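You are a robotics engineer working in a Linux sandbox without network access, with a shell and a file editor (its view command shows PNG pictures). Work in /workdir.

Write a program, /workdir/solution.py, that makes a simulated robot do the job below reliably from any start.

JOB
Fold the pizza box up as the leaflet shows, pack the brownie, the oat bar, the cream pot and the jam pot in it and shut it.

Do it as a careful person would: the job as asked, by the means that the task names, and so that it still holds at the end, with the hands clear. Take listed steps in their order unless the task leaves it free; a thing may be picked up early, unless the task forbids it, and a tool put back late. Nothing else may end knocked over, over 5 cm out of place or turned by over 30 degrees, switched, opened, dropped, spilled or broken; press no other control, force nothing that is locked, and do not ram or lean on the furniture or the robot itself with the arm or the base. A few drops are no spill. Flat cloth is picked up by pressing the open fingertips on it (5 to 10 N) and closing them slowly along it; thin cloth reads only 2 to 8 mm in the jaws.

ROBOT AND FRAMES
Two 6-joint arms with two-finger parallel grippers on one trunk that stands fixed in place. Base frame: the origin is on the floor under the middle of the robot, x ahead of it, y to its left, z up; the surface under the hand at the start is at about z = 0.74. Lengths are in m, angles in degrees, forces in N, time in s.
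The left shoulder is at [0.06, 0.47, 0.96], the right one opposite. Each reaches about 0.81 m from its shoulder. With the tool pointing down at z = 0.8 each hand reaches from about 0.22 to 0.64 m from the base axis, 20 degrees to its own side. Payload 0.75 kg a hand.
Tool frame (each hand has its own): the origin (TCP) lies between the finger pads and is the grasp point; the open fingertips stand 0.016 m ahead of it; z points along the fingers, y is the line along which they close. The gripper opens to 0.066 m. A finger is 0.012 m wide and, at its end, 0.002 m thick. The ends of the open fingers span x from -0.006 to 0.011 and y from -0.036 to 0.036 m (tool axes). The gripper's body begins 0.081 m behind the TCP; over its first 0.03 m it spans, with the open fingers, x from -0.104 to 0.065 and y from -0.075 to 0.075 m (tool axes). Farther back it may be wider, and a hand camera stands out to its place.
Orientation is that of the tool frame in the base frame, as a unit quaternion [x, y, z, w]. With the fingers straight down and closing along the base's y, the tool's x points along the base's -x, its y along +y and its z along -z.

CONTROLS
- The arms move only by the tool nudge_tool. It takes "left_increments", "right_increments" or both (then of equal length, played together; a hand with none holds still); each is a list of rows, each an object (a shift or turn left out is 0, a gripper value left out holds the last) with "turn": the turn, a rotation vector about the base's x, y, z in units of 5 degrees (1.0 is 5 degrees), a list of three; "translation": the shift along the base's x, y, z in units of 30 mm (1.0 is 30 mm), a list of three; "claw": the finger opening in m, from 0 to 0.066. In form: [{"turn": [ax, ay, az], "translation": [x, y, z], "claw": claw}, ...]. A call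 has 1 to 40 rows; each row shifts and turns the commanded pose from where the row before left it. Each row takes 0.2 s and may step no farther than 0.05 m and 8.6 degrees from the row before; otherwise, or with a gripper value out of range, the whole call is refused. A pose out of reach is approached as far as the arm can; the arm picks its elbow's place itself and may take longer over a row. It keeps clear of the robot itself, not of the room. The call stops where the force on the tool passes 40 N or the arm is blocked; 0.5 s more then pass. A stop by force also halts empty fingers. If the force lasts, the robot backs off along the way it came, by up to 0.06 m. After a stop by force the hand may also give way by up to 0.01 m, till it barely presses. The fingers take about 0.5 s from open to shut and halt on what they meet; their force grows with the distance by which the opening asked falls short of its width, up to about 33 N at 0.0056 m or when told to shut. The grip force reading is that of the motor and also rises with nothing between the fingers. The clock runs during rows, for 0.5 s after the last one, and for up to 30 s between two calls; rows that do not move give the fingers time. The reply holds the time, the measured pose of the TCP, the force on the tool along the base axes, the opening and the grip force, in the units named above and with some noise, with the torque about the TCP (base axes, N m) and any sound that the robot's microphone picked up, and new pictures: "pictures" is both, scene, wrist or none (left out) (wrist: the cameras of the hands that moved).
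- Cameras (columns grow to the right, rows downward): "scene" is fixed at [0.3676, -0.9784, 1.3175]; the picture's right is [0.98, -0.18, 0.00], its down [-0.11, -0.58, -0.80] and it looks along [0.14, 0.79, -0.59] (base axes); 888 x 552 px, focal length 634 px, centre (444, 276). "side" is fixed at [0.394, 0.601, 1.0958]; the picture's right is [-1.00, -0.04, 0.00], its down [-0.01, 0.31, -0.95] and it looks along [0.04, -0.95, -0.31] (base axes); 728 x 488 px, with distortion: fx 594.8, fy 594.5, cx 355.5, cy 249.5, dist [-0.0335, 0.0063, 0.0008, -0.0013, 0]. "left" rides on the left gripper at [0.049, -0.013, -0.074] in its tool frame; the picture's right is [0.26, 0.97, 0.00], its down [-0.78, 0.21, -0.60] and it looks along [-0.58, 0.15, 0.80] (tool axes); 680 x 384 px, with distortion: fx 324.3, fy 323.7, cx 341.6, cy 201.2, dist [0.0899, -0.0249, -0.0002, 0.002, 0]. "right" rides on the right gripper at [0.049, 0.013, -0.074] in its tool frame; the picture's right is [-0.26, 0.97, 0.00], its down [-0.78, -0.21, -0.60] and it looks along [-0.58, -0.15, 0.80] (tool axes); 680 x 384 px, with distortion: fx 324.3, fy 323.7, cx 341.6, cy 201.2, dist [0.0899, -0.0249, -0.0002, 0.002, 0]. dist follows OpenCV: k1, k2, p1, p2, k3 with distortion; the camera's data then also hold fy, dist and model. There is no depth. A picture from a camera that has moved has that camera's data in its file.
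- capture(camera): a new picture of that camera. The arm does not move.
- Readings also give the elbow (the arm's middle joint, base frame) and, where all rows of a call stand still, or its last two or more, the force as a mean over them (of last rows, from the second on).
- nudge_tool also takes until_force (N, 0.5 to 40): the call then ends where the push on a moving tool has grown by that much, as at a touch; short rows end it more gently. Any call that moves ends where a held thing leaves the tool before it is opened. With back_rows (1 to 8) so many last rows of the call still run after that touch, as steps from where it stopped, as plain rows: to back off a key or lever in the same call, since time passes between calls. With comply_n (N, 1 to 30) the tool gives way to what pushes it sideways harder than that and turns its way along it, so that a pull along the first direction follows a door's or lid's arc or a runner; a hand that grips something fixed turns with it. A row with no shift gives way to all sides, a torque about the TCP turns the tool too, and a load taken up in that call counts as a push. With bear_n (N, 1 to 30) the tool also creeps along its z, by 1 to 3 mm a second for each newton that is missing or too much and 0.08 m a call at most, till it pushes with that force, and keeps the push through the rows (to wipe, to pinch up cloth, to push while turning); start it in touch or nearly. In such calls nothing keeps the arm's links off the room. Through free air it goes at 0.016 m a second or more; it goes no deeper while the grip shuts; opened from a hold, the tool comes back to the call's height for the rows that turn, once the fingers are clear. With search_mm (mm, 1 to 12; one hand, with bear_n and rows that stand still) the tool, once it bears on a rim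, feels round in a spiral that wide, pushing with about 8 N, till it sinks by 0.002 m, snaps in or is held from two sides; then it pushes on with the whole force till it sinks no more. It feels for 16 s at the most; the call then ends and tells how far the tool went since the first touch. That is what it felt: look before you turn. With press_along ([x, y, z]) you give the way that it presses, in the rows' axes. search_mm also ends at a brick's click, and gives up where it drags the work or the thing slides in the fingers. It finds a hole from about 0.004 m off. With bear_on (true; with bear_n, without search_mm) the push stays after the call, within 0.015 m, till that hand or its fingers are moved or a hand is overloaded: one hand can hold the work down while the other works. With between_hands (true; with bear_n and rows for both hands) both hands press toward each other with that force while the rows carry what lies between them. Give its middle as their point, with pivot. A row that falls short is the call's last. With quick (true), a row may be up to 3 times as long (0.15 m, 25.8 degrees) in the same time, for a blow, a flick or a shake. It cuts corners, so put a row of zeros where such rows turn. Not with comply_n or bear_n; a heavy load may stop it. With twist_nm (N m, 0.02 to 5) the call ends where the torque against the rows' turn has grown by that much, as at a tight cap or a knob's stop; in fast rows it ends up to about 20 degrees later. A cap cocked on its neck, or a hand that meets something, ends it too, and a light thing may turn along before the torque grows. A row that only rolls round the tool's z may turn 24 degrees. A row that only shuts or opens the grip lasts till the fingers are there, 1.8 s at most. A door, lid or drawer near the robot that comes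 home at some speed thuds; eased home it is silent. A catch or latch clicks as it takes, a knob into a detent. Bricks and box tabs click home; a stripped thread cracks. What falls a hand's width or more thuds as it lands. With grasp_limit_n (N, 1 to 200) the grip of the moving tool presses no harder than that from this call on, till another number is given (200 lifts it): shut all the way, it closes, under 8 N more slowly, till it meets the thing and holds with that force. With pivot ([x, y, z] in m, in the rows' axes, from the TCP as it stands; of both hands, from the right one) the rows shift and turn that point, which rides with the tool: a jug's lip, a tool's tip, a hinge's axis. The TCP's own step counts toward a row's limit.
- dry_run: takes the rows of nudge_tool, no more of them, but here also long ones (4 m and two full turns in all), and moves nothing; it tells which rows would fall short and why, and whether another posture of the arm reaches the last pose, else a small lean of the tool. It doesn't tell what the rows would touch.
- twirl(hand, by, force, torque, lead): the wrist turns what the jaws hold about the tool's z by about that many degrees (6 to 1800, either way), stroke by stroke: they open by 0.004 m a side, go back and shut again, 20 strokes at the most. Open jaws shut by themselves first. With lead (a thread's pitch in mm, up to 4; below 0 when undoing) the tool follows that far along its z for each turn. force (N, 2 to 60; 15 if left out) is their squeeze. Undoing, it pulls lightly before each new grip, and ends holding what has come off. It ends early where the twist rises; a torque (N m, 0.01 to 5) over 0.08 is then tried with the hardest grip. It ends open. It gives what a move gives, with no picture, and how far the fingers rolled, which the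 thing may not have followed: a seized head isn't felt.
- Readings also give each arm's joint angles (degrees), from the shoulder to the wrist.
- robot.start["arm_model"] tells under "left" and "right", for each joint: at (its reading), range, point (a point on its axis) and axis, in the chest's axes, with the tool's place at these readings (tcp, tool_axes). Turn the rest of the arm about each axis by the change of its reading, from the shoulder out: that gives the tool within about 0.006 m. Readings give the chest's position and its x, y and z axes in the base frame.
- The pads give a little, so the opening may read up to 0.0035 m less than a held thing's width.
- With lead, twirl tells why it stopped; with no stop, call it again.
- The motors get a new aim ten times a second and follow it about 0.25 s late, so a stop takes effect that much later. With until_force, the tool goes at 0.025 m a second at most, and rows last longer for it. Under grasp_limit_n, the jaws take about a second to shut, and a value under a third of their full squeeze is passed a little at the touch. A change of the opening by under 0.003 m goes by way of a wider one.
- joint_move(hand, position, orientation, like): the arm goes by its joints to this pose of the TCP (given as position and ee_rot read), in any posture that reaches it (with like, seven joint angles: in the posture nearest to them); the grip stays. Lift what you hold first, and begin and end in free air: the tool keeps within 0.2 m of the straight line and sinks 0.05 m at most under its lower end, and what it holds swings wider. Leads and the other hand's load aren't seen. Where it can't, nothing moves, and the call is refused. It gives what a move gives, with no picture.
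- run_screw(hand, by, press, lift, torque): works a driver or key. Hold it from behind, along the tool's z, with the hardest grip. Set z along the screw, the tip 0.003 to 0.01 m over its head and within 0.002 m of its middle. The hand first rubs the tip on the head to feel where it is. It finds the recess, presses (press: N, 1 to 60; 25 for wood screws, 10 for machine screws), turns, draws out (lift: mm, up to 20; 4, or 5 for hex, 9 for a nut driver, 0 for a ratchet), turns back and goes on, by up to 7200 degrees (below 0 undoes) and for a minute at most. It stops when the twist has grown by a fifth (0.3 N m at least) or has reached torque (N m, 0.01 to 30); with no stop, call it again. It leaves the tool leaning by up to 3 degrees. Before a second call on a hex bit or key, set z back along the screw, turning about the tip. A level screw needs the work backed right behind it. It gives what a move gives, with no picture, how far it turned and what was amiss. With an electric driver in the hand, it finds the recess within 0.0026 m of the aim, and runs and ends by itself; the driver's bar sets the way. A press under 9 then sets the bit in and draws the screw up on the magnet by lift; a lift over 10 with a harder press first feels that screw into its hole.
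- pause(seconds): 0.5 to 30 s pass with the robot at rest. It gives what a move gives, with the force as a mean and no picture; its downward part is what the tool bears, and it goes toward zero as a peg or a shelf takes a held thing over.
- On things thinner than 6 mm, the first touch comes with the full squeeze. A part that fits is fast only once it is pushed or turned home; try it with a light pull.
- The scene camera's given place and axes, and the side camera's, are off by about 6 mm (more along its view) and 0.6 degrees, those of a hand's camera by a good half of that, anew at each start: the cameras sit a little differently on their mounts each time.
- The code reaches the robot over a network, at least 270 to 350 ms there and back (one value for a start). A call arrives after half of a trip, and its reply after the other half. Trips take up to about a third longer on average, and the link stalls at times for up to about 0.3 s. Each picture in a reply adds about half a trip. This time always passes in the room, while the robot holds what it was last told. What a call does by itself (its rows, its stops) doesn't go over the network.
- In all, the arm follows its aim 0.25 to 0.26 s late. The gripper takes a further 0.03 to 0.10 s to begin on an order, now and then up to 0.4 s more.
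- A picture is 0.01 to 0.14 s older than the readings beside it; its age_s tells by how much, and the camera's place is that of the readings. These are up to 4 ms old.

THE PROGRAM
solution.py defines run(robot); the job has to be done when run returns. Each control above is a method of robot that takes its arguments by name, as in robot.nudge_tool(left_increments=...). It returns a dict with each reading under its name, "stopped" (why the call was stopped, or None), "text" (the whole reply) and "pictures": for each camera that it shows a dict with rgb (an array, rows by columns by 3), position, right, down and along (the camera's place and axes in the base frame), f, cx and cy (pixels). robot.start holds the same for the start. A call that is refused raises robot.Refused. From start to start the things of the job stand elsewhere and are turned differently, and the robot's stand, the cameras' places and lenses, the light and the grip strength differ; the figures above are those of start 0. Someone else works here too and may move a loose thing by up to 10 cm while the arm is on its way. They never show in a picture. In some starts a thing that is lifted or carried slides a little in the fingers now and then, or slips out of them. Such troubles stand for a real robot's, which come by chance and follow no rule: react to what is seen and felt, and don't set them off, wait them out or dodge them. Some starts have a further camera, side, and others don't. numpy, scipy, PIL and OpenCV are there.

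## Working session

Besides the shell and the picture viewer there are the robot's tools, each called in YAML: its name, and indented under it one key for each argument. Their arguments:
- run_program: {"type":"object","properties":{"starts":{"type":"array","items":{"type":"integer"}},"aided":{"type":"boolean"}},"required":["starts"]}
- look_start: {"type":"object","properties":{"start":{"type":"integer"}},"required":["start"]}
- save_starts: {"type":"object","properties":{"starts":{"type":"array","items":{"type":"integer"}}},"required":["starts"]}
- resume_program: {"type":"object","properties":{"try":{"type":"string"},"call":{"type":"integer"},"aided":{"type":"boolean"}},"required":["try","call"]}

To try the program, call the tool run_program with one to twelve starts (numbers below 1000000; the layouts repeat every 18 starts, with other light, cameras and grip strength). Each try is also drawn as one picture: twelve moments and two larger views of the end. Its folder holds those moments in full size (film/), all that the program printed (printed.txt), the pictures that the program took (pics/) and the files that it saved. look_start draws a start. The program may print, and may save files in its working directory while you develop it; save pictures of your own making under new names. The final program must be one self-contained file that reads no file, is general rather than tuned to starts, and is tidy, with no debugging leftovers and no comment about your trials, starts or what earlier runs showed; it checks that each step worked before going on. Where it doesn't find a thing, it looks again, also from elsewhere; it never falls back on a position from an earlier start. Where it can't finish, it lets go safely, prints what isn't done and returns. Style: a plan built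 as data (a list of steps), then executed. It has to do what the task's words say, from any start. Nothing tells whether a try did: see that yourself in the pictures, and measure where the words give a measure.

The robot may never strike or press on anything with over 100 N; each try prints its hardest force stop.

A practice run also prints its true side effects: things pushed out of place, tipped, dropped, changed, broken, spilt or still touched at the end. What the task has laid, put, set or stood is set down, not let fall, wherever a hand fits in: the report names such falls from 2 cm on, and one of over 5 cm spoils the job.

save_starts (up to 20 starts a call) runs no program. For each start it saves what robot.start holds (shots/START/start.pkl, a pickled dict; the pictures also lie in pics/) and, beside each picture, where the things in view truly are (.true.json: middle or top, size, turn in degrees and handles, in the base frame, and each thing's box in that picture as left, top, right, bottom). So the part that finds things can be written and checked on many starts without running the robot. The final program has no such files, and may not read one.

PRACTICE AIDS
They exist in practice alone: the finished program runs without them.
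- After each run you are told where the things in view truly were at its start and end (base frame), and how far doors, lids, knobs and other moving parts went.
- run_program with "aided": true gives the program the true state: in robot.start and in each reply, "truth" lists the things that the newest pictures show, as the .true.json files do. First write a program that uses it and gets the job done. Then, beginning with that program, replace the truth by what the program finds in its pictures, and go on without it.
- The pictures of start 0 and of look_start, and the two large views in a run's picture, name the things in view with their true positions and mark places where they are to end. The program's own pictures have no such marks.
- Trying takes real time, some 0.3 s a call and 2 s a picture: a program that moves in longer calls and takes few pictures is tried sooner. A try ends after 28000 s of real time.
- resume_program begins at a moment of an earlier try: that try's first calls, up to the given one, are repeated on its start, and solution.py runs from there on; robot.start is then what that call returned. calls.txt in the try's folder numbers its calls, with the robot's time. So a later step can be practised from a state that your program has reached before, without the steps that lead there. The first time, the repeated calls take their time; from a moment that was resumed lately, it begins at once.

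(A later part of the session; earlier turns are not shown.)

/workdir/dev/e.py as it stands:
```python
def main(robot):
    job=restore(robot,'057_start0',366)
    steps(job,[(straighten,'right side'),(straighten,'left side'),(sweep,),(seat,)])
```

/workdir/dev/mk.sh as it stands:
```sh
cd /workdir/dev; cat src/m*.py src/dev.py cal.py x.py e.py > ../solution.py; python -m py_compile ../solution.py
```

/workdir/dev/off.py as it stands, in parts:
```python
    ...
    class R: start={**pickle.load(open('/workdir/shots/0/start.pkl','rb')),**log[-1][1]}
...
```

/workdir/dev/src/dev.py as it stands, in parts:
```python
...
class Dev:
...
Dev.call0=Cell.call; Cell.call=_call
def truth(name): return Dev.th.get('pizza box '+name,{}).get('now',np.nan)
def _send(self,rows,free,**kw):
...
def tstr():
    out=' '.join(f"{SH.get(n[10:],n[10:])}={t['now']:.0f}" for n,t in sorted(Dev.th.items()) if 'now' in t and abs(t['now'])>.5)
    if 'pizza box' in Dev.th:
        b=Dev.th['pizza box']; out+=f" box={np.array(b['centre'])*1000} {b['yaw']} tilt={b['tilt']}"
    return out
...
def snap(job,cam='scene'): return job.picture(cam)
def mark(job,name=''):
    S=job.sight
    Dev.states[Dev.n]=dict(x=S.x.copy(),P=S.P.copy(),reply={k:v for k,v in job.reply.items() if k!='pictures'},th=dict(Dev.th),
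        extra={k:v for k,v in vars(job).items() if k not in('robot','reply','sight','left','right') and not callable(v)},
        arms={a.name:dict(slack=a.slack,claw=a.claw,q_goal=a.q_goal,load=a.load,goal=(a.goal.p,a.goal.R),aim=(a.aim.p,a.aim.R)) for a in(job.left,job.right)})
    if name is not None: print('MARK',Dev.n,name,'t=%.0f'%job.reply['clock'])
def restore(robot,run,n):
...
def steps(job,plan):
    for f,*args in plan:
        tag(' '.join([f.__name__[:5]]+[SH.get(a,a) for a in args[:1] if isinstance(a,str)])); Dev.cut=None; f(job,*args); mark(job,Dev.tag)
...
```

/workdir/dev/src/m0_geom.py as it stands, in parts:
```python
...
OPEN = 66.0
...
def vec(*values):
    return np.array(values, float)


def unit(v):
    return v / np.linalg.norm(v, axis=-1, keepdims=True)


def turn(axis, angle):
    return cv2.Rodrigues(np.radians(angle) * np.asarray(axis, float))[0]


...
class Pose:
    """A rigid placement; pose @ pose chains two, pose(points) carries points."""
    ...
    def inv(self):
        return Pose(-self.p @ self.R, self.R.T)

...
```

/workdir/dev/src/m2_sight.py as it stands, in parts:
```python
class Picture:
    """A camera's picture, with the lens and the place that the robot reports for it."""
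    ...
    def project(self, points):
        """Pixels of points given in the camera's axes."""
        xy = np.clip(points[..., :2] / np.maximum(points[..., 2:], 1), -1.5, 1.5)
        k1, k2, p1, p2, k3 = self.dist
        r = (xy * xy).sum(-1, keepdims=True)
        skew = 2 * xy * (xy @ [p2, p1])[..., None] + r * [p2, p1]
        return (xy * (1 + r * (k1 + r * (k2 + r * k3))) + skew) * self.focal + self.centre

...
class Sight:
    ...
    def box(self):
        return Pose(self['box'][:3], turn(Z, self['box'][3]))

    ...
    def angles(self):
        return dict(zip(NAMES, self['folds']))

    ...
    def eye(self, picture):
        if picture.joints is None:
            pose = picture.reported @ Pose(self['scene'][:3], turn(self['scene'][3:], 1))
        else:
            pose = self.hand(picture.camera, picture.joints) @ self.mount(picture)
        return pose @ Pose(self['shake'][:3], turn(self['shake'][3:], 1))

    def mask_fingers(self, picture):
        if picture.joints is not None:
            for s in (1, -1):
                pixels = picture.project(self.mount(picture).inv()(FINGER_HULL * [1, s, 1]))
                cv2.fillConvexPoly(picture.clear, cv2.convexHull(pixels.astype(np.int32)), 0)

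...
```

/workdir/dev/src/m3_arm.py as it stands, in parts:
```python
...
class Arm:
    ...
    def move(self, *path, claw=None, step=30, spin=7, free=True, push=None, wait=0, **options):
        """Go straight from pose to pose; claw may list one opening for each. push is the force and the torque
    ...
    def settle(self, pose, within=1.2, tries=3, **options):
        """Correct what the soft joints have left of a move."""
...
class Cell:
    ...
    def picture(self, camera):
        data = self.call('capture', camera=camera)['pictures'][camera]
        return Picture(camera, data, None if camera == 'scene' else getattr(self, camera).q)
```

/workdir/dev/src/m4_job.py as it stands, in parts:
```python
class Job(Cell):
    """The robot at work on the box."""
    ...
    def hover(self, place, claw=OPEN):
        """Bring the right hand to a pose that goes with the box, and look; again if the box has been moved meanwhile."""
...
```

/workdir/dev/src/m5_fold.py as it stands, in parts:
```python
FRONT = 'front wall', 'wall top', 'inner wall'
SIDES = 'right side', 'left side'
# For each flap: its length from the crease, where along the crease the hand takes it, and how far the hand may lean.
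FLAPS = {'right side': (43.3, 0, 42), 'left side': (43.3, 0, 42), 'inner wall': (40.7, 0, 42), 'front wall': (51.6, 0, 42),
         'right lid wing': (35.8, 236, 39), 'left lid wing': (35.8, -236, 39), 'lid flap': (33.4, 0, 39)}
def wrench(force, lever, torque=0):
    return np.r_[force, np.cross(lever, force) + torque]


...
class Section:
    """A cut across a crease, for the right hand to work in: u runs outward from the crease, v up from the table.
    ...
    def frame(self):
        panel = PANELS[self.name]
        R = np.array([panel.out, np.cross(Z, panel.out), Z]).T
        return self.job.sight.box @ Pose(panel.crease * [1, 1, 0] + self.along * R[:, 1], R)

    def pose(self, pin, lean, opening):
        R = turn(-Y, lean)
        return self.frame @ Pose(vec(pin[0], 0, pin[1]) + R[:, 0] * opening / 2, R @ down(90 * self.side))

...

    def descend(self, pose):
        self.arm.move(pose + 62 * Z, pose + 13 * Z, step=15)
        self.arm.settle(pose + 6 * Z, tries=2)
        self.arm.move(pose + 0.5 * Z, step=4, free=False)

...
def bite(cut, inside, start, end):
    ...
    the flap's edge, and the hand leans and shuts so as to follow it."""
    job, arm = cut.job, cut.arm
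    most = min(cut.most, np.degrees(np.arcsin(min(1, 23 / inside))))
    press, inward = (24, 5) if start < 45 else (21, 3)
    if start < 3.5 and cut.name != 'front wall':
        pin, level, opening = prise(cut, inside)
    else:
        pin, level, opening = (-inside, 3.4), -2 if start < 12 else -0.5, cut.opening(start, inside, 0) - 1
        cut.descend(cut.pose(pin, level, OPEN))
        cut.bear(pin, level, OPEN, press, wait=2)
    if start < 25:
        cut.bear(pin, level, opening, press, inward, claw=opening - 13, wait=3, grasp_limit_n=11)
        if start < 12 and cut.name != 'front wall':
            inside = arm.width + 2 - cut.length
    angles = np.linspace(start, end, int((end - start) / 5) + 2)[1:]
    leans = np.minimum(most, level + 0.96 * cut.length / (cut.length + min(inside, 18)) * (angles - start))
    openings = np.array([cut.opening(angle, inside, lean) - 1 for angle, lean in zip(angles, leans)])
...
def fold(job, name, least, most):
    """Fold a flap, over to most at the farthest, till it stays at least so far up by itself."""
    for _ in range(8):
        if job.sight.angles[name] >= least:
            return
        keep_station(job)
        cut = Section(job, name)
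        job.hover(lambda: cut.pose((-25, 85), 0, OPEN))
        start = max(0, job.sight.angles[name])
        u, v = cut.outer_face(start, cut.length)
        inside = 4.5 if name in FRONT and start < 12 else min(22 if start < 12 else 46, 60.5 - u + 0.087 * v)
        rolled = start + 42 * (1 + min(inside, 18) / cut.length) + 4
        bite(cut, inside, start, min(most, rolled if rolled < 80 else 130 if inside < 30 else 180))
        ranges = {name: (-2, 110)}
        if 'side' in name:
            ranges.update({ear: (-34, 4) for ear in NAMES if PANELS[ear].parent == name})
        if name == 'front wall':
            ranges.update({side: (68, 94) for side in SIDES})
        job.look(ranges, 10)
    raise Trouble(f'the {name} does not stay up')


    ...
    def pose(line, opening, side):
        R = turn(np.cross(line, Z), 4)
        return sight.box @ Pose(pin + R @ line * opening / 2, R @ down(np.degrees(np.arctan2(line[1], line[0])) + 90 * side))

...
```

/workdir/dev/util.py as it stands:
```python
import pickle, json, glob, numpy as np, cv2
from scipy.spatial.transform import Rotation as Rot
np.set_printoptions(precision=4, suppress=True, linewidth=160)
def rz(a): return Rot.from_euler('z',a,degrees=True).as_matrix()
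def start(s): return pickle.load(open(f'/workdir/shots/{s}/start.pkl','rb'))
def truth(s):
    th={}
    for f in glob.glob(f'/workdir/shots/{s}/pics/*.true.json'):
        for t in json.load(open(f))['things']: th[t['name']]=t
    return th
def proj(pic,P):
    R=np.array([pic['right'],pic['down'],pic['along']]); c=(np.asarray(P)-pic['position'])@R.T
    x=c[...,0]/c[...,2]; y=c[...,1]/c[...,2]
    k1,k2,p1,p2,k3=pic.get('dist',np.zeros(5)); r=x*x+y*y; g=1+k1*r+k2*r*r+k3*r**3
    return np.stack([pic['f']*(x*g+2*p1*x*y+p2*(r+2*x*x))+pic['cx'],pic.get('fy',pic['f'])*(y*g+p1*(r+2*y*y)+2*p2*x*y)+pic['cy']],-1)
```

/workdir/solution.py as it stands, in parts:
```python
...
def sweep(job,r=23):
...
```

View /workdir/dev/a.png

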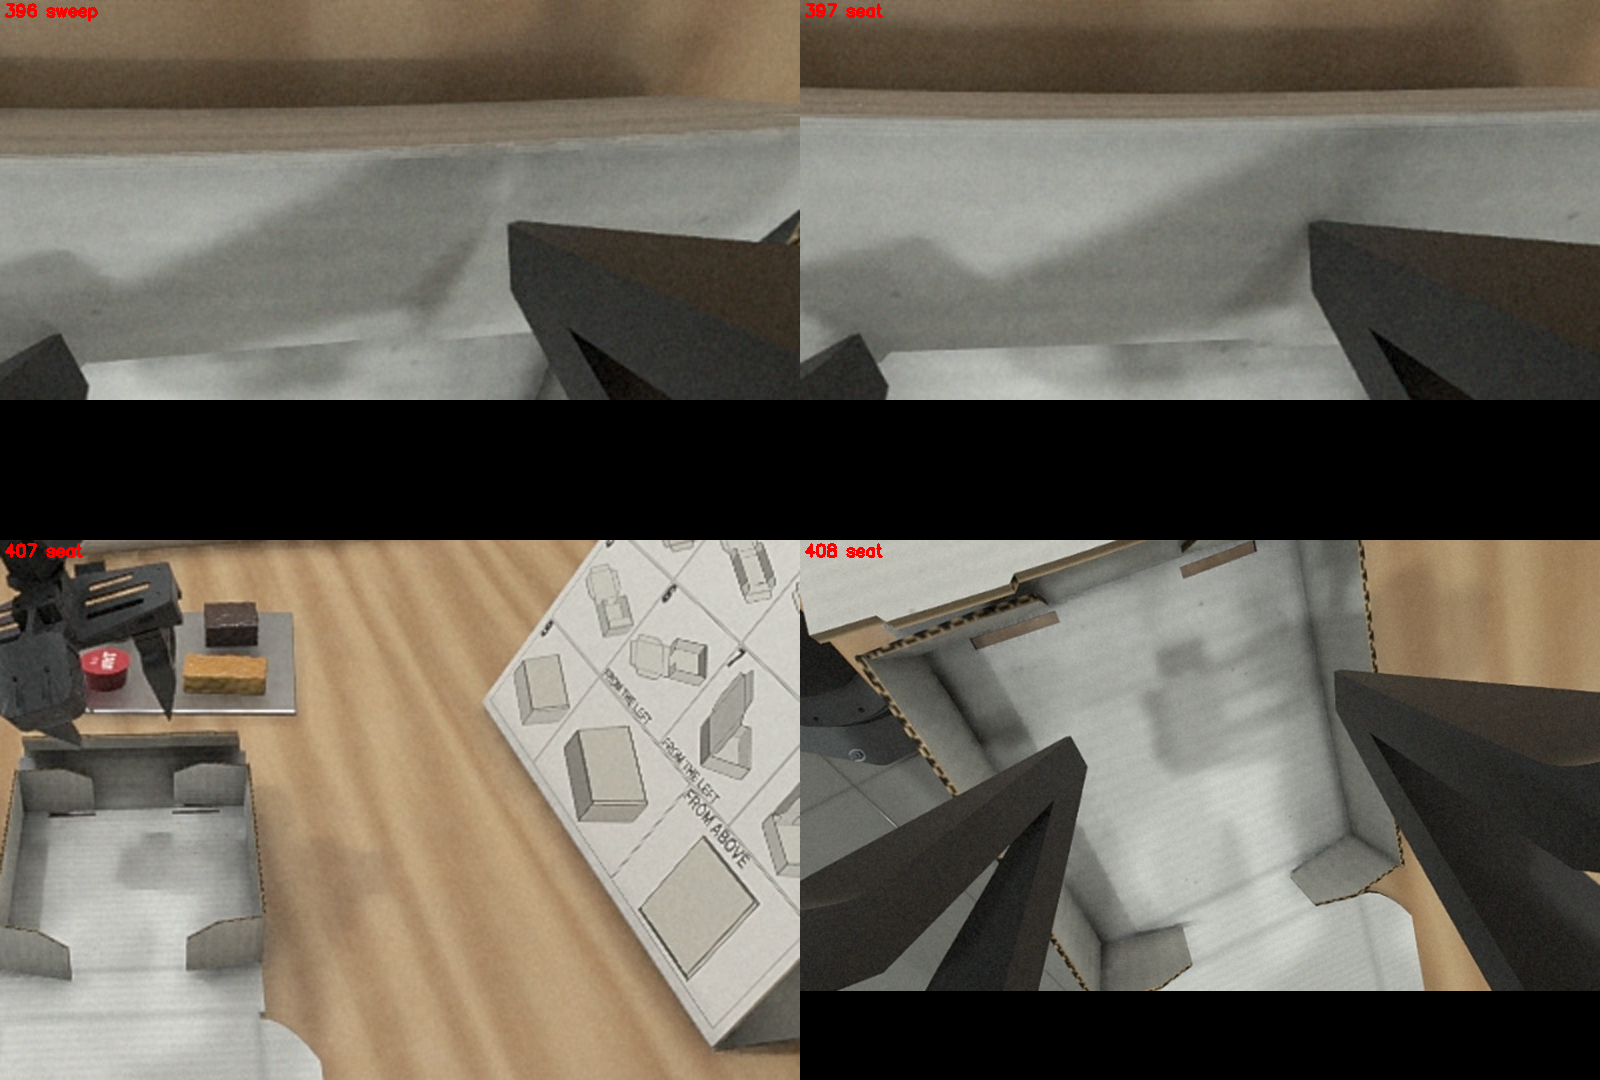

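```bash
cd /workdir/dev; cat off.py; cat > x.py <<'EOF'
def polar(angle):
    return vec(np.cos(np.radians(angle)), np.sin(np.radians(angle)))
def stance(cut,a,b,tilt,along_b=None):
    y=vec(a[0]-b[0],0,a[1]-b[1]); y[1]=np.sqrt(67.4**2-y@y); middle=30-y[1]/2 if along_b is None else along_b+y[1]/2; y=unit(y)
    up=turn(-Y,tilt)@Z; z=-unit(up-(up@y)*y); y=y*np.sign(np.cross(y,z)[0])
    return cut.frame@Pose(vec((a[0]+b[0])/2,middle,(a[1]+b[1])/2),np.array([np.cross(y,z),y,z]).T)
def both_tips(cut):
    now=cut.frame.inv()@cut.arm.pose; half=33.7*now.R[:,1]*np.sign(now.R[1,1])
    return now.p+half,now.p-half
def ridge(fw,wt): return vec(0,1.5)+43.1*polar(fw)+7*polar(fw+wt)
def on_hook(fw,wt,way,tilt,r):
    s=1 if way<180+tilt else -1
    return ridge(fw,wt)+(r+4.8*s)*polar(way)+1.5*polar(way-90)+4.8*s*polar(tilt)
def see_ridge(sight,picture,frame):
    u,x=np.meshgrid(np.arange(-12,28,0.25),np.arange(-50,-5,1.5))
    sight.mask_fingers(picture)
    pixels=picture.project((sight.eye(picture).inv()@frame)(np.dstack([u,x,np.sqrt(50.3**2-np.maximum(u,0)**2)+2])))
    red,blue=(map_coordinates(picture.rgb[:,:,k].astype(float),[pixels[...,1],pixels[...,0]],order=1)+3 for k in(0,2))
    tint=np.median(np.log(red/blue),0)
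    rise=tint[6:]-tint[:-6]
    return u[0,3+np.argmax(rise>0.6*rise.max())]+0.4-1.5,tint
EOF
echo 'def main(robot): pass' > e.py; sh mk.sh; cat > t8.py <<'EOF'
from off import *
EOF
grep -n "def \|import" util.py
```

```text
import sys,pickle,glob,time
exec(''.join(open(f'src/{f}').read() for f in('m0_geom.py','m1_card.py','m2_sight.py','m3_arm.py','m4_job.py','m5_fold.py')))
np.set_printoptions(precision=1,suppress=True,linewidth=200)
def load(rn):
    return pickle.load(open(sorted(glob.glob(f'/workdir/runs/{rn}*'))[0]+'/log.pkl','rb'))
def cell(log):
    class R: start={**pickle.load(open('/workdir/shots/0/start.pkl','rb')),**log[-1][1]}
    return Cell(R)
def pic(job,e):
    job.reply={**job.reply,**e[1]}; cam=e[2][1]['camera']
    d=e[1]['pictures'][cam]; d={**d,'rgb':d['rgb'] if d['rgb'].ndim==3 else cv2.imdecode(d['rgb'],1)}
    return Picture(cam,d,None if cam=='scene' else getattr(job,cam).q)
1:import pickle, json, glob, numpy as np, cv2
2:from scipy.spatial.transform import Rotation as Rot
4:def rz(a): return Rot.from_euler('z',a,degrees=True).as_matrix()
5:def start(s): return pickle.load(open(f'/workdir/shots/{s}/start.pkl','rb'))
6:def truth(s):
11:def proj(pic,P):
```

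```bash
cd /workdir/dev; cat > off.py <<'EOF'
import sys,pickle,glob,time
exec(''.join(open(f).read() for f in sorted(glob.glob('/workdir/dev/src/m*.py'))+['/workdir/dev/x.py']))
np.set_printoptions(precision=1,suppress=True,linewidth=200)
def load(rn):
    return pickle.load(open(sorted(glob.glob(f'/workdir/runs/{rn}*'))[0]+'/log.pkl','rb'))
def cell(log):
    class R: start={**pickle.load(open('/workdir/shots/0/start.pkl','rb')),**log[-1][1]}
    return Job(R)
def pic(job,e,cam=None,state=True):
    job.reply={**job.reply,**e[1]}; cam=cam or list(e[1]['pictures'])[0]
    if state and e[2][2]: job.sight.x,job.sight.P=(a.copy() for a in e[2][2])
    d=e[1]['pictures'][cam]; d={**d,'rgb':d['rgb'] if d['rgb'].ndim==3 else cv2.imdecode(d['rgb'],1)}
    return Picture(cam,d,None if cam=='scene' else getattr(job,cam).q)
def tr(e): return {t['name'].replace('pizza box ',''):t for t in e[1].get('truth',[])}
EOF
cat > t8.py <<'EOF'
from off import *
for rn,ns in(('062',range(394,399)),('061',range(376,381))):
    log=load(rn); job=cell(log)
    for e in log:
        if e[3] in ns:
            p=pic(job,e); cut=Section(job,'front wall'); u,t=see_ridge(job.sight,p,cut.frame); T=tr(e)
            fw,wt=T['front wall']['now'],T['wall top']['now']; b=T.get('pizza box')
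            s=job.sight.box.inv()(Pose(np.array(b['centre'])*1000,turn(Z,b['yaw']))([-30,-91.5,0]))[1]+91.5 if b else np.nan
            print(e[3],u,'true',ridge(fw,wt)[0].round(1),'slid',round(-s,1),(t[::8]*100).astype(int),both_tips(cut))
EOF
python t8.py
```

```text
394 12.65 true 14.8 slid -1.8 [ 4  3  4  5  5  6  7  7  8  6  6  6  4 13 36 56 56 55 58 52] (array([-14. ,  32.7,  48.1]), array([  6.3, -31.2,  54.8]))
395 7.15 true 9.3 slid -1.8 [ 6  6  7  7  8  9  7  6  6  5  9 30 32 56 55 56 53 54 55  0] (array([-23. ,  33. ,  43.3]), array([ -2.5, -30.3,  54.4]))
396 6.15 true 8.1 slid -1.8 [ 6  6  9  9  7  6  6  5  6  6 26 31 44 57 56 52 53  0  0  0] (array([-27.2,  32.7,  40.1]), array([ -6.6, -29.9,  53.9]))
397 7.9 true 10.4 slid -1.8 [ 8  7  8  8  7  5  6  5  5  4  4 26 37 56 57 53  0  0  0  0] (array([-29.3,  33.9,  40.7]), array([ -9.1, -30. ,  47.7]))
398 2.9000000000000004 true 5.1 slid -1.8 [ 5  4  5  5  5  4  4  3  6 28 29  0  0  0  0  0  0  0  0  0] (array([-39.5,  37.1,  30.5]), array([-22.6, -27.5,  39.6]))
376 14.649999999999999 true 18.1 slid -3.7 [ 3  4  4  5  6  6  6  6  6  7  6  5  5  5 25 57 56 58 60 56] (array([-10.8,  31.4,  53.5]), array([  9.5, -32.5,  60.8]))
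377 8.15 true 12.3 slid -3.7 [ 5  6  6  6  6  6  5  5  5  5  5 25 33 54 56 55 51 50 52 53] (array([-17.1,  31.1,  51.9]), array([  2.8, -32.1,  64.3]))
378 4.15 true 8.0 slid -3.7 [ 6  6  6  6  5  5  5  5  4 21 30 32 55 55 53 50 52 52 55  0] (array([-21.3,  31.3,  50.2]), array([ -1.4, -31.3,  65.1]))
379 10.4 true 3.0 slid -3.6 [ 7  7  8  7  7  8 10 23 26 28 29 29 34 51 50 52 52 53 54  0] (array([-25.3,  30.8,  44. ]), array([ -4. , -32.6,  52.2]))
380 9.15 true -0.6 slid -3.6 [ 8  8  8 10  9 20 22 25 26 27 27 27 50 49 51 52 54  0  0  0] (array([-27.3,  31.4,  40.6]), array([ -7.9, -32.1,  52.3]))
```

```bash
cd /workdir/dev; python - <<'EOF'
s=open('x.py').read()
s=s.replace("np.arange(-12,28,0.25)","np.arange(-16,28,0.25)").replace("""    rise=tint[6:]-tint[:-6]
    return u[0,3+np.argmax(rise>0.6*rise.max())]+0.4-1.5,tint
""","""    return u[0,np.argmax(tint>np.median(tint[:32])+0.11)]-0.8
""")
s+='''def sweep(job,r=17):
    S=job.sight; arm=job.right; cut=Section(job,'front wall'); a,h=S.angles['front wall'],S.angles['inner wall']
    def free(fw,way,up=0,tilt=-5):
        A=on_hook(fw,0,way,tilt,r); B=vec(A[0]+20,max(A[1],ridge(fw,0)[1]+7))
        return stance(cut,A+[0,up],B+[0,up],tilt)
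    job.hover(lambda: free(a,a+h,35)); Dev.cut=None
    arm.move(free(a,a+h,35),free(a,a+h,7),step=12); arm.settle(free(a,a+h,4))
    Dev.loud=3; Dev.show=FRONT+('right front ear','left front ear')+SIDES
    for A,H in[(a+2,h+12),(a+12,h+20),(77,h+28),(87,h+34)]:
        arm.move(free(A,A+H),step=4,wait=1); print(both_tips(cut))
def boxerr(job):
    b=Dev.th['pizza box']; B=job.sight.box; T=Pose(np.array(b['centre'])*1000,turn(Z,b['yaw']))
    print('     box at B,A',B.inv()(T([-32,-86,0]))[:2]-[-32,-86],B.inv()(T([32,-86,0]))[:2]-[32,-86],*both_tips(Section(job,'front wall')))
def seat(job,r=21):
    S=job.sight; arm=job.right; cut=Section(job,'front wall'); Dev.cut=None
    Dev.loud=3; Dev.show=FRONT+('right front ear','left front ear')+SIDES
    A=both_tips(cut)[0][::2]
    for _ in range(4):
        u=see_ridge(S,job.picture('right'),cut.frame); b=both_tips(cut)[1]; B=vec(u,np.sqrt(50.1**2-max(u,0)**2)+3)
        print('ridge',u,b)
        if abs(b[0]-u)<1.3 and b[2]<B[1]+4: break
        arm.move(stance(cut,A,B+[0,2.5],-5),step=4,wait=1)
    mark(job,'over')
    def bear(A,B,tilt,H,V):
        p=stance(cut,A,B,tilt,b[1]); at=cut.frame([B[0],b[1],B[1]])
        arm.move(p,push=wrench(cut.frame.R@vec(-H,0,-V),at-p.p),free=False,wait=2,step=3); boxerr(job); mark(job,None)
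    bear(A,B-[0,0.5],-5,0,0)
    bear(A,B-[0,0.5],-5,1,9)
    out=min(0,u-2)
    for wt,way,tilt,H,V,more in[(3,208,-5,3,13,0),(15,220,-5,5,19,0),(40,240,0,5,20,0),(60,262,6,2,16,0),(65,270,12,1,14,5),(65,270,12,1,14,10),(90,270,12,1,21,10),(90,270,12,1,26,10)]:
        bear(on_hook(90.5,wt,way,tilt,r)+[more+out,0],ridge(90.5,wt)+[out,1.4],tilt,H,V)
    p=arm.goal
    arm.move(p,push=np.zeros(6),free=False,wait=2); Dev.loud=0
    arm.move(p+cut.frame.R@vec(-8,0,8),p+cut.frame.R@vec(-15,0,70),step=12); snap(job); snap(job,'right'); print(tstr())
'''
open('x.py','w').write(s)
EOF
cat > e.py <<'EOF'
def main(robot):
    job=restore(robot,'062_start0',386)
    steps(job,[(sweep,),(seat,)])
EOF
sh mk.sh
```

```text
(no output)
```

resume_program:
  try: "062_start0"
  call: 386
  aided: true

```text
start 0: the program ran to its end; ended at 798 s after 32 calls; force stops 6, the hardest at 58 N; side effects: none; picture: runs/063_start0/film.png
truly, at the start (base frame, m): pizza box middle [0.462, -0.25, 0.741], turned 169.0 degrees; brownie middle [0.557, 0.09, 0.757], turned -98.0 degrees; pizza box inside top [0.462, -0.252, 0.743], turned 169.0 degrees; oat bar middle [0.535, 0.0, 0.755], turned -15.0 degrees; cream pot middle [0.449, 0.113, 0.755], turned -102.0 degrees; jam pot middle [0.431, 0.025, 0.755], turned -102.0 degrees; pizza box right side middle [0.356, -0.23, 0.741], turned to 0.0 degrees (shut 90.0, open 0.0); pizza box right front ear middle [0.378, -0.116, 0.741], turned to -0.0 degrees (shut 90.0, open 0.0); pizza box front wall middle [0.484, -0.139, 0.741], turned to -0.0 degrees (shut 90.0, open 0.0); pizza box wall top middle [0.488, -0.114, 0.741], turned to 0.0 degrees (shut 90.0, open 0.0); pizza box right back ear middle [0.335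, -0.34, 0.741], turned to 0.0 degrees (shut 90.0, open 0.0); pizza box back wall middle [0.441, -0.361, 0.741], turned to -0.0 degrees (shut 90.0, open 0.0); pizza box inner wall middle [0.493, -0.09, 0.741], turned to 0.0 degrees (shut 90.0, open 0.0); snack tray middle [0.494, 0.057, 0.742], turned -102.0 degrees; pizza box left side middle [0.569, -0.27, 0.741], turned to 0.0 degrees (shut 90.0, open 0.0); pizza box left front ear middle [0.59, -0.157, 0.741], turned to -0.0 degrees (shut 90.0, open 0.0)
truly, at the end (base frame, m): pizza box middle [0.408, -0.3, 0.741], turned 172.0 degrees; brownie middle [0.557, 0.09, 0.757], turned -98.0 degrees; pizza box inside top [0.408, -0.302, 0.743], turned 172.0 degrees; oat bar middle [0.535, 0.0, 0.755], turned -15.0 degrees; cream pot middle [0.449, 0.113, 0.755], turned -102.0 degrees; jam pot middle [0.431, 0.025, 0.755], turned -102.0 degrees; pizza box inner wall middle [0.423, -0.195, 0.796], turned to 82.8 degrees (shut 90.0, open 0.0); pizza box wall top middle [0.425, -0.182, 0.779], turned to 1.5 degrees (shut 90.0, open 0.0); pizza box front wall middle [0.423, -0.197, 0.759], turned to 52.6 degrees (shut 90.0, open 0.0); pizza box left front ear middle [0.481, -0.22, 0.764], turned to 85.3 degrees (shut 90.0, open 0.0); pizza box right front ear middle [0.362, -0.203, 0.763], turned to 87.3 degrees (shut 90.0, open 0.0); pizza box left side middle [0.494, -0.313, 0.763], turned to 87.4 degrees (shut 90.0, open 0.0); pizza box right side middle [0.322, -0.288, 0.763], turned to 90.1 degrees (shut 90.0, open 0.0); pizza box left back ear middle [0.457, -0.402, 0.764], turned to 78.2 degrees (shut 90.0, open 0.0); pizza box right back ear middle [0.332, -0.385, 0.763], turned to 74.4 degrees (shut 90.0, open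 0.0); pizza box back wall middle [0.391, -0.413, 0.741], turned to -0.0 degrees (shut 90.0, open 0.0)
truly, parts that move: pizza box right side turns from 90 (shut) to 0 (open) degrees: 0 at the start, 0 to 92.1 on the way, 90.1 at the end; pizza box right front ear turns from 90 (shut) to 0 (open) degrees: -0 at the start, -0 to 95.3 on the way, 87.3 at the end; pizza box front wall turns from 90 (shut) to 0 (open) degrees: -0 at the start, -0 to 72.1 on the way, 52.6 at the end; pizza box wall top turns from 90 (shut) to 0 (open) degrees: 0 at the start, 0 to 4.9 on the way, 1.5 at the end; pizza box right back ear turns from 90 (shut) to 0 (open) degrees: 0 at the start, 0 to 74.4 on the way, 74.4 at the end; pizza box back wall turns from 90 (shut) to 0 (open) degrees: -0 at the start, -0.6 to 0.2 on the way, -0 at the end; pizza box inner wall turns from 90 (shut) to 0 (open) degrees: 0 at the start, 0 to 117.3 on the way, 82.8 at the end; pizza box left side turns from 90 (shut) to 0 (open) degrees: 0 at the start, 0 to 92.2 on the way, 87.4 at the end
 0.7 13.6] [ 0.7 11.6] [-22.3  34.1  45.9] [ -3.5 -30.3  52.8]
408 seat r in[-22.6  45.9] out[-6.5 55.6] F=[11. -6. 32.] slid=-13 q4=-13,47 w=64.8 g=0   FW=69.4 WT=4.9 IW=117.0 RFE=95.3 LFE=94.9 RS=91.1 LS=91.0
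     box at B,A [ 0.7 13.6] [ 0.7 11.6] [-23.   34.1  45.7] [ -6.1 -30.4  55.8]
409 seat r in[-22.7  48.8] out[-8.6 61.7] F=[-5.  4.  2.] slid=-13 q4=-13,42 w=65.9 g=0 stopped in row 3 (right hand): the force on the tool passed its limit at 46 N (t  FW=68.5 WT=4.6 IW=111.0 RFE=88.6 LFE=87.8 RS=90.8 LS=88.7
     box at B,A [ 0.7 13.6] [ 0.7 11.6] [-22.9  34.1  48.7] [ -8.5 -30.4  61.8]
410 seat r in[-18.9  47.6] out[-8.4 63.5] F=[-4.  5.  3.] slid=-13 q4=-12,35 w=65.9 g=0 stopped in row 6 (right hand): the force on the tool passed its limit at 50 N (t  FW=63.3 WT=4.7 IW=114.3 RFE=88.2 LFE=87.1 RS=90.4 LS=88.4
     box at B,A [ 0.7 13.6] [ 0.7 11.6] [-19.   34.3  47.4] [ -8.3 -30.3  63.7]
411 seat r in[-17.   47.1] out[-10.9  64.6] F=[-3.  3.  1.] slid=-13 q4=-10,30 w=65.9 g=0 stopped in row 5 (right hand): the force on the tool passed its limit at 55 N (t  FW=61.6 WT=4.8 IW=116.0 RFE=88.0 LFE=87.4 RS=90.3 LS=89.2
     box at B,A [ 0.7 13.6] [ 0.7 11.6] [-17.1  33.7  46.9] [-10.9 -31.   64.8]
412 seat r in[-13.5  46.7] out[-11.2  65.1] F=[0. 0. 1.] slid=-10 q4=-10,27 w=65.9 g=0 stopped in row 5 (right hand): the force on the tool passed its limit at 50 N (t  FW=59.0 WT=4.8 IW=117.2 RFE=87.8 LFE=87.6 RS=90.2 LS=90.0
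     box at B,A [-0.  11.5] [-0.   9.5] [-13.5  32.7  46.5] [-11.1 -32.   65.3]
413 seat r in[-12.8  64.9] out[-11.8  46.7] F=[0. 1. 5.] slid=-8 q4=-10,26 w=65.9 g=0 stopped in row 5 (right hand): the force on the tool passed its limit at 58 N (t  FW=59.0 WT=4.7 IW=117.3 RFE=87.8 LFE=87.7 RS=90.2 LS=90.1
     box at B,A [-0.7  9.4] [-0.8  7.4] [-11.8  31.9  46.5] [-12.8 -32.8  65.1]
414 seat r in[-14.1  65.1] out[-11.4  46.7] F=[-0.  2.  7.] slid=-8 q4=-10,25 w=65.9 g=0 stopped in row 4 (right hand): the force on the tool passed its limit at 57 N (t  FW=59.0 WT=4.7 IW=117.3 RFE=87.8 LFE=87.7 RS=90.3 LS=90.1
     box at B,A [-0.7  9.4] [-0.8  7.4] [-11.4  31.5  46.5] [-14.1 -33.2  65.3]
415 seat r in[-14.1  65.2] out[-11.6  47.1] F=[-2.  1.  1.] slid=-8 q4=-10,25 w=65.5 g=0   FW=59.0 WT=4.7 IW=117.3 RFE=87.8 LFE=87.7 RS=90.3 LS=90.1
FW=53 IW=83 LBE=78 LFE=85 LS=87 RBE=74 RFE=87 RS=90 WT=2 box=[ 408. -300.  741.] 172.0 tilt=0
MARK 418 seat t=797
END FW=53 IW=83 LBE=78 LFE=85 LS=87 RBE=74 RFE=87 RS=90 WT=2 box=[ 408. -300.  741.] 172.0 tilt=0
```

```bash
cd /workdir/dev; head -22 ../runs/063*/printed.txt | cut -c1-220
```

```text
  see 389 sweep  RFE=79/87 LFE=73/85 box=[ 413. -288.  173.] e=[-1.   0.1] t=755
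394 sweep r p=[  -2.6 -117.3   55.4] d=[-0.4 -0.6  1.2] dr=[ 0.2  0.2 -0.3] F=[-4. -5.  0.] w=65.9 g=1   FW=50.6 WT=1.7 IW=95.0 RFE=86.9 LFE=84.8 RS=89.8 LS=87.3
(array([15.9, 29.6, 55.3]), array([ 35.6, -34.8,  55.4]))
395 sweep r p=[  -1.9 -106.7   51.1] d=[ 0.3 -0.4 -2. ] dr=[-0.1 -0.4  0. ] F=[-6. -8. -1.] w=65.9 g=0   FW=58.1 WT=3.4 IW=107.4 RFE=87.3 LFE=85.6 RS=89.4 LS=86.7
(array([ 5.2, 30.3, 50.5]), array([ 25.2, -34. ,  51.7]))
396 sweep r p=[ -1.5 -95.5  54.4] d=[0.5 0.2 0.6] dr=[-0.2  0.   0.3] F=[-5. -6. -1.] w=65.9 g=0   FW=65.4 WT=3.2 IW=106.5 RFE=87.8 LFE=86.4 RS=89.3 LS=86.4
(array([-6.1, 30.4, 50.9]), array([ 14.1, -33.5,  57.9]))
397 sweep r p=[ -1.3 -89.3  55.4] d=[ 0.4 -1.7  2. ] dr=[ 0.   0.4 -0.4] F=[-6. -7. -0.] w=65.9 g=0   FW=72.1 WT=3.7 IW=108.7 RFE=88.3 LFE=87.3 RS=89.3 LS=86.3
(array([-11.9,  30.5,  50. ]), array([  7.6, -33.1,  60.7]))
MARK 397 sweep t=768
ridge 10.45 [  7.6 -33.1  60.7]
399 seat r p=[ -3.5 -89.6  54.8] d=[-1.8  1.1  2.6] dr=[-0.5  0.3  0.4] F=[5. 5. 3.] w=65.9 g=0   FW=66.5 WT=3.2 IW=104.0 RFE=87.8 LFE=86.5 RS=89.3 LS=86.2
ridge 13.2 [  9.5 -35.1  57.4]
401 seat r p=[ -2.5 -92.2  52.8] d=[-1.3 -0.1  0.9] dr=[ 0.2 -0.  -0.2] F=[4. 5. 3.] w=65.9 g=0   FW=64.0 WT=3.3 IW=107.7 RFE=87.7 LFE=86.2 RS=89.3 LS=86.2
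ridge 15.7 [ 13.2 -33.7  54.7]
403 seat r p=[ -0.4 -93.9  51.7] d=[ 0.3 -0.5  0.1] dr=[-0.2 -0.1 -0.1] F=[3. 3. 4.] w=65.9 g=0   FW=62.3 WT=3.5 IW=109.6 RFE=87.5 LFE=85.9 RS=89.3 LS=86.2
ridge 16.7 [ 16.1 -31.1  53.2]
MARK 404 over t=774
405 seat r p=[ -0.4 -94.3  49.6] d=[ 0.2 -0.4 -0.3] dr=[-0.3  0.2  0.2] F=[5. 4. 3.] w=65.9 g=0   FW=62.5 WT=3.6 IW=110.7 RFE=87.5 LFE=85.9 RS=89.3 LS=86.2
     box at B,A [-0.7  7.9] [-0.7  8.1] [-11.7  30.1  49.6] [ 17.2 -30.8  49.6]
406 seat r in[-12.1  48.3] out[15.9 47.8] F=[-2.  3. 12.] slid=-8 q4=-6,58 w=65.5 g=0   FW=63.4 WT=4.1 IW=113.5 RFE=87.6 LFE=86.4 RS=89.3 LS=86.9
     box at B,A [-0.7  7.9] [-0.7  8.1] [-12.5  30.5  48.4] [ 16.3 -30.5  47.8]
```

```bash
cd /workdir/dev; cp x.py x_old3.py; python - <<'EOF'
s=open('src/m5_fold.py').read()
s=s.replace("'inner wall': (40.7, 0, 42), 'front wall': (51.6, 0, 42)","'wall top': (47.7, 0, 42), 'front wall': (44.6, 0, 42)")
s=s.replace("inside = 4.5 if name in FRONT and start < 12","inside = 4.5 if name == 'front wall' and start < 12")
s=s.replace('''    def descend(self, pose):
        self.arm.move(pose + 62 * Z, pose + 13 * Z, step=15)''','''    def descend(self, pose, wide=0):
        out = wide * self.frame.R[:, 0]
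        self.arm.move(pose + 62 * Z + out, pose + 30 * Z + out, pose + 13 * Z, step=15)''')
s=s.replace("        cut.descend(cut.pose(pin, level, OPEN))","        cut.descend(cut.pose(pin, level, OPEN), 9 if start < 12 and cut.name == 'front wall' else 0)")
open('src/m5_fold.py','w').write(s)
EOF
cat > x.py <<'EOF'
def polar(angle):
    return vec(np.cos(np.radians(angle)), np.sin(np.radians(angle)))
def on_hook(fw,wt,iw,r):
    return vec(0,1.5)+43.1*polar(fw)+7*polar(fw+wt)+r*polar(fw+wt+iw)+1.5*polar(fw+wt+iw-90)
def roll_in(job,r=32,W=54):
    S=job.sight; arm=job.right; cut=Section(job,'front wall'); a,h,i=(S.angles[n] for n in FRONT)
    p0=on_hook(a,h,i,r); job.hover(lambda: cut.pose(p0+[6,30],0,W),claw=W)
    arm.move(cut.pose(p0+[6,30],0,W),cut.pose(p0+[4,6],0,W),step=12,claw=W); arm.settle(cut.pose(p0+[2,2],0,W))
    Dev.loud=3; Dev.show=FRONT+('right front ear','left front ear')+SIDES
    for A,H in[(a+1,h+8),(61,h+13),(71,h+17),(81,88),(88,88),(95,83)]:
        print('want',on_hook(A,H,4,r)); arm.move(cut.pose(on_hook(A,H,4,r),0,W),step=4,wait=1)
    mark(job,'swept')
    for iw,gap in[(20,10),(35,2),(50,0),(65,0),(80,0)]:
        tip=on_hook(90,90,iw,r)-[2,0]; w=-tip[0]-0.5+gap; print('want',tip,w)
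        arm.move(cut.pose(tip,0,w),claw=w,step=3,wait=1); mark(job,None)
    arm.move(cut.pose((-9.5,12),0,10),claw=0,wait=4); mark(job,'squeezed')
    arm.move(arm.goal,claw=30,wait=3); Dev.loud=0
    arm.move(arm.goal+80*Z,step=12); snap(job); snap(job,'right'); print(tstr())
EOF
cat > e.py <<'EOF'
def main(robot):
    job=restore(robot,'055_start0',276)
    steps(job,[(fold,'wall top',60,113),(fold,'front wall',50,93),(straighten,'right side'),(straighten,'left side'),(roll_in,)])
EOF
sh mk.sh
```

```text
(no output)
```

resume_program:
  try: "055_start0"
  call: 276
  aided: true

```text
start 0: the program ran to its end; ended at 782 s after 133 calls; force stops 2, the hardest at 50 N; side effects: none; picture: runs/064_start0/film.png
truly, at the start (base frame, m): pizza box middle [0.462, -0.25, 0.741], turned 169.0 degrees; brownie middle [0.557, 0.09, 0.757], turned -98.0 degrees; pizza box inside top [0.462, -0.252, 0.743], turned 169.0 degrees; oat bar middle [0.535, 0.0, 0.755], turned -15.0 degrees; cream pot middle [0.449, 0.113, 0.755], turned -102.0 degrees; jam pot middle [0.431, 0.025, 0.755], turned -102.0 degrees; pizza box right side middle [0.356, -0.23, 0.741], turned to 0.0 degrees (shut 90.0, open 0.0); pizza box right front ear middle [0.378, -0.116, 0.741], turned to -0.0 degrees (shut 90.0, open 0.0); pizza box front wall middle [0.484, -0.139, 0.741], turned to -0.0 degrees (shut 90.0, open 0.0); pizza box wall top middle [0.488, -0.114, 0.741], turned to 0.0 degrees (shut 90.0, open 0.0); pizza box right back ear middle [0.335, -0.34, 0.741], turned to 0.0 degrees (shut 90.0, open 0.0); pizza box back wall middle [0.441, -0.361, 0.741], turned to -0.0 degrees (shut 90.0, open 0.0); pizza box inner wall middle [0.493, -0.09,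 0.741], turned to 0.0 degrees (shut 90.0, open 0.0); snack tray middle [0.494, 0.057, 0.742], turned -102.0 degrees; pizza box left side middle [0.569, -0.27, 0.741], turned to 0.0 degrees (shut 90.0, open 0.0); pizza box left front ear middle [0.59, -0.157, 0.741], turned to -0.0 degrees (shut 90.0, open 0.0)
truly, at the end (base frame, m): pizza box middle [0.423, -0.367, 0.742], turned 168.0 degrees; brownie middle [0.557, 0.09, 0.757], turned -98.0 degrees; pizza box inside top [0.422, -0.369, 0.743], turned 168.0 degrees; oat bar middle [0.535, 0.0, 0.755], turned -15.0 degrees; cream pot middle [0.449, 0.113, 0.755], turned -102.0 degrees; jam pot middle [0.431, 0.025, 0.755], turned -102.0 degrees; pizza box inner wall middle [0.446, -0.257, 0.8], turned to 7.7 degrees (shut 90.0, open 0.0); pizza box wall top middle [0.447, -0.249, 0.777], turned to 54.8 degrees (shut 90.0, open 0.0); pizza box front wall middle [0.444, -0.263, 0.757], turned to 47.4 degrees (shut 90.0, open 0.0); pizza box left front ear middle [0.501, -0.29, 0.765], turned to 83.2 degrees (shut 90.0, open 0.0); pizza box right front ear middle [0.383, -0.267, 0.763], turned to 86.3 degrees (shut 90.0, open 0.0); pizza box left side middle [0.509, -0.385, 0.763], turned to 86.0 degrees (shut 90.0, open 0.0); pizza box right side middle [0.338, -0.349, 0.763], turned to 89.4 degrees (shut 90.0, open 0.0); pizza box left back ear middle [0.466, -0.471, 0.765], turned to 78.4 degrees (shut 90.0, open 0.0); pizza box right back ear middle [0.342, -0.447, 0.763], turned to 74.6 degrees (shut 90.0, open 0.0); snack tray middle [0.494, 0.057, 0.742], turned -102.0 degrees
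truly, parts that move: pizza box right side turns from 90 (shut) to 0 (open) degrees: 0 at the start, 0 to 152 on the way, 89.4 at the end; pizza box right front ear turns from 90 (shut) to 0 (open) degrees: -0 at the start, -49.9 to 145 on the way, 86.3 at the end; pizza box front wall turns from 90 (shut) to 0 (open) degrees: -0 at the start, -0.2 to 97.2 on the way, 47.4 at the end; pizza box wall top turns from 90 (shut) to 0 (open) degrees: 0 at the start, -0.1 to 103.2 on the way, 54.8 at the end; pizza box right back ear turns from 90 (shut) to 0 (open) degrees: 0 at the start, -49.9 to 128.1 on the way, 74.6 at the end; pizza box back wall turns from 90 (shut) to 0 (open) degrees: -0 at the start, -0.1 to 0.6 on the way, -0 at the end; pizza box inner wall turns from 90 (shut) to 0 (open) degrees: 0 at the start, 0 to 19.1 on the way, 7.7 at the end; pizza box left side turns from 90 (shut) to 0 (open) degrees: 0 at the start, 0 to 146.8 on the way, 86 at the end
436. -294.  169.] e=[-0.1  1.2] t=750
want [ 4.2 68.7]
394 roll_ r in[ 5.3 64.6] out[58.9 64.3] F=[ 9. -7. -2.] slid=-3 q4=-2,64 w=53.6 g=0   FW=59.2 WT=60.5 IW=8.0 RFE=87.6 LFE=86.0 RS=89.9 LS=87.1
want [-7.2 66.3]
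395 roll_ r in[-7.3 66. ] out[46.3 65.7] F=[ 8. -7. -2.] slid=-15 q4=-2,63 w=53.6 g=0   FW=59.6 WT=59.0 IW=7.8 RFE=87.6 LFE=86.0 RS=89.9 LS=87.1
want [-19.8  61.7]
396 roll_ r in[-19.7  61.2] out[34.3 61.7] F=[ 7. -7. -2.] slid=-29 q4=-1,60 w=54.0 g=0   FW=60.9 WT=59.9 IW=7.9 RFE=87.7 LFE=86.1 RS=89.9 LS=87.0
want [-31.7  50.8]
397 roll_ r in[-31.1  52.2] out[22.5 52.4] F=[ 8. -7. -2.] slid=-49 q4=-2,58 w=53.6 g=0   FW=60.5 WT=58.9 IW=7.8 RFE=87.7 LFE=86.0 RS=89.8 LS=86.9
want [-37.5  46.6]
398 roll_ r in[-39.6  46.6] out[14.4 46.3] F=[ 0.  1. -2.] slid=-63 q4=-2,57 w=54.0 g=0   FW=57.6 WT=57.5 IW=7.7 RFE=87.5 LFE=85.6 RS=89.8 LS=86.8
want [-42.8  45.1]
399 roll_ r in[-41.3  46.4] out[12.3 46.4] F=[ 8. -6. -2.] slid=-66 q4=-1,57 w=53.6 g=0   FW=56.3 WT=56.1 IW=7.7 RFE=87.3 LFE=85.4 RS=89.8 LS=86.8
MARK 399 swept t=765
want [-39.6  35.1] 49.083194080137574
400 roll_ r in[-38.   41.3] out[10.5 42. ] F=[-0. -1.  6.] slid=-68 q4=-1,54 w=48.5 g=0   FW=49.2 WT=58.0 IW=7.7 RFE=86.7 LFE=84.1 RS=89.8 LS=86.7
want [-36.1  27.5] 37.573230071774304
401 roll_ r in[-36.6  26.7] out[ 0.8 26.6] F=[ 1. -0.  4.] slid=-74 q4=-2,53 w=37.4 g=0   FW=45.5 WT=61.2 IW=7.7 RFE=86.2 LFE=83.0 RS=89.5 LS=86.2
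want [-30.7  21.1] 30.218270174647728
402 roll_ r in[-31.1  19.4] out[-0.8 19.4] F=[-6.  5.  3.] slid=-74 q4=-2,53 w=30.3 g=0   FW=47.4 WT=54.8 IW=7.7 RFE=86.3 LFE=83.2 RS=89.4 LS=86.0
want [-23.9  16.2] 23.383246056257345
403 roll_ r in[-23.5  17. ] out[-0.2 17. ] F=[-4.  5.  3.] slid=-74 q4=-1,53 w=23.3 g=0   FW=47.4 WT=54.8 IW=7.7 RFE=86.3 LFE=83.2 RS=89.4 LS=86.0
want [-16.   13.3] 15.533953314860078
404 roll_ r in[-16.2  13. ] out[-0.7 12.9] F=[-6.  6.  3.] slid=-74 q4=-2,53 w=15.5 g=0   FW=47.4 WT=54.8 IW=7.7 RFE=86.3 LFE=83.2 RS=89.4 LS=86.0
405 roll_ r in[-5.9 11.3] out[-5.9 11.3] F=[-6.  5.  3.] slid=-74 q4=-2,53 w=0.0 g=23   FW=47.4 WT=54.8 IW=7.7 RFE=86.3 LFE=83.2 RS=89.4 LS=86.0
MARK 405 squeezed t=776
406 roll_ r in[-20.6  11.3] out[ 9.4 11.3] F=[ 1. -1.  1.] slid=-74 q4=-2,53 w=30.0 g=0   FW=47.4 WT=54.8 IW=7.7 RFE=86.3 LFE=83.2 RS=89.4 LS=86.0
FW=47 IW=8 LBE=78 LFE=83 LS=86 RBE=75 RFE=86 RS=89 WT=55 box=[ 423. -367.  742.] 168.0 tilt=0
MARK 409 roll_ t=781
END FW=47 IW=8 LBE=78 LFE=83 LS=86 RBE=75 RFE=86 RS=89 WT=55 box=[ 423. -367.  742.] 168.0 tilt=0
```

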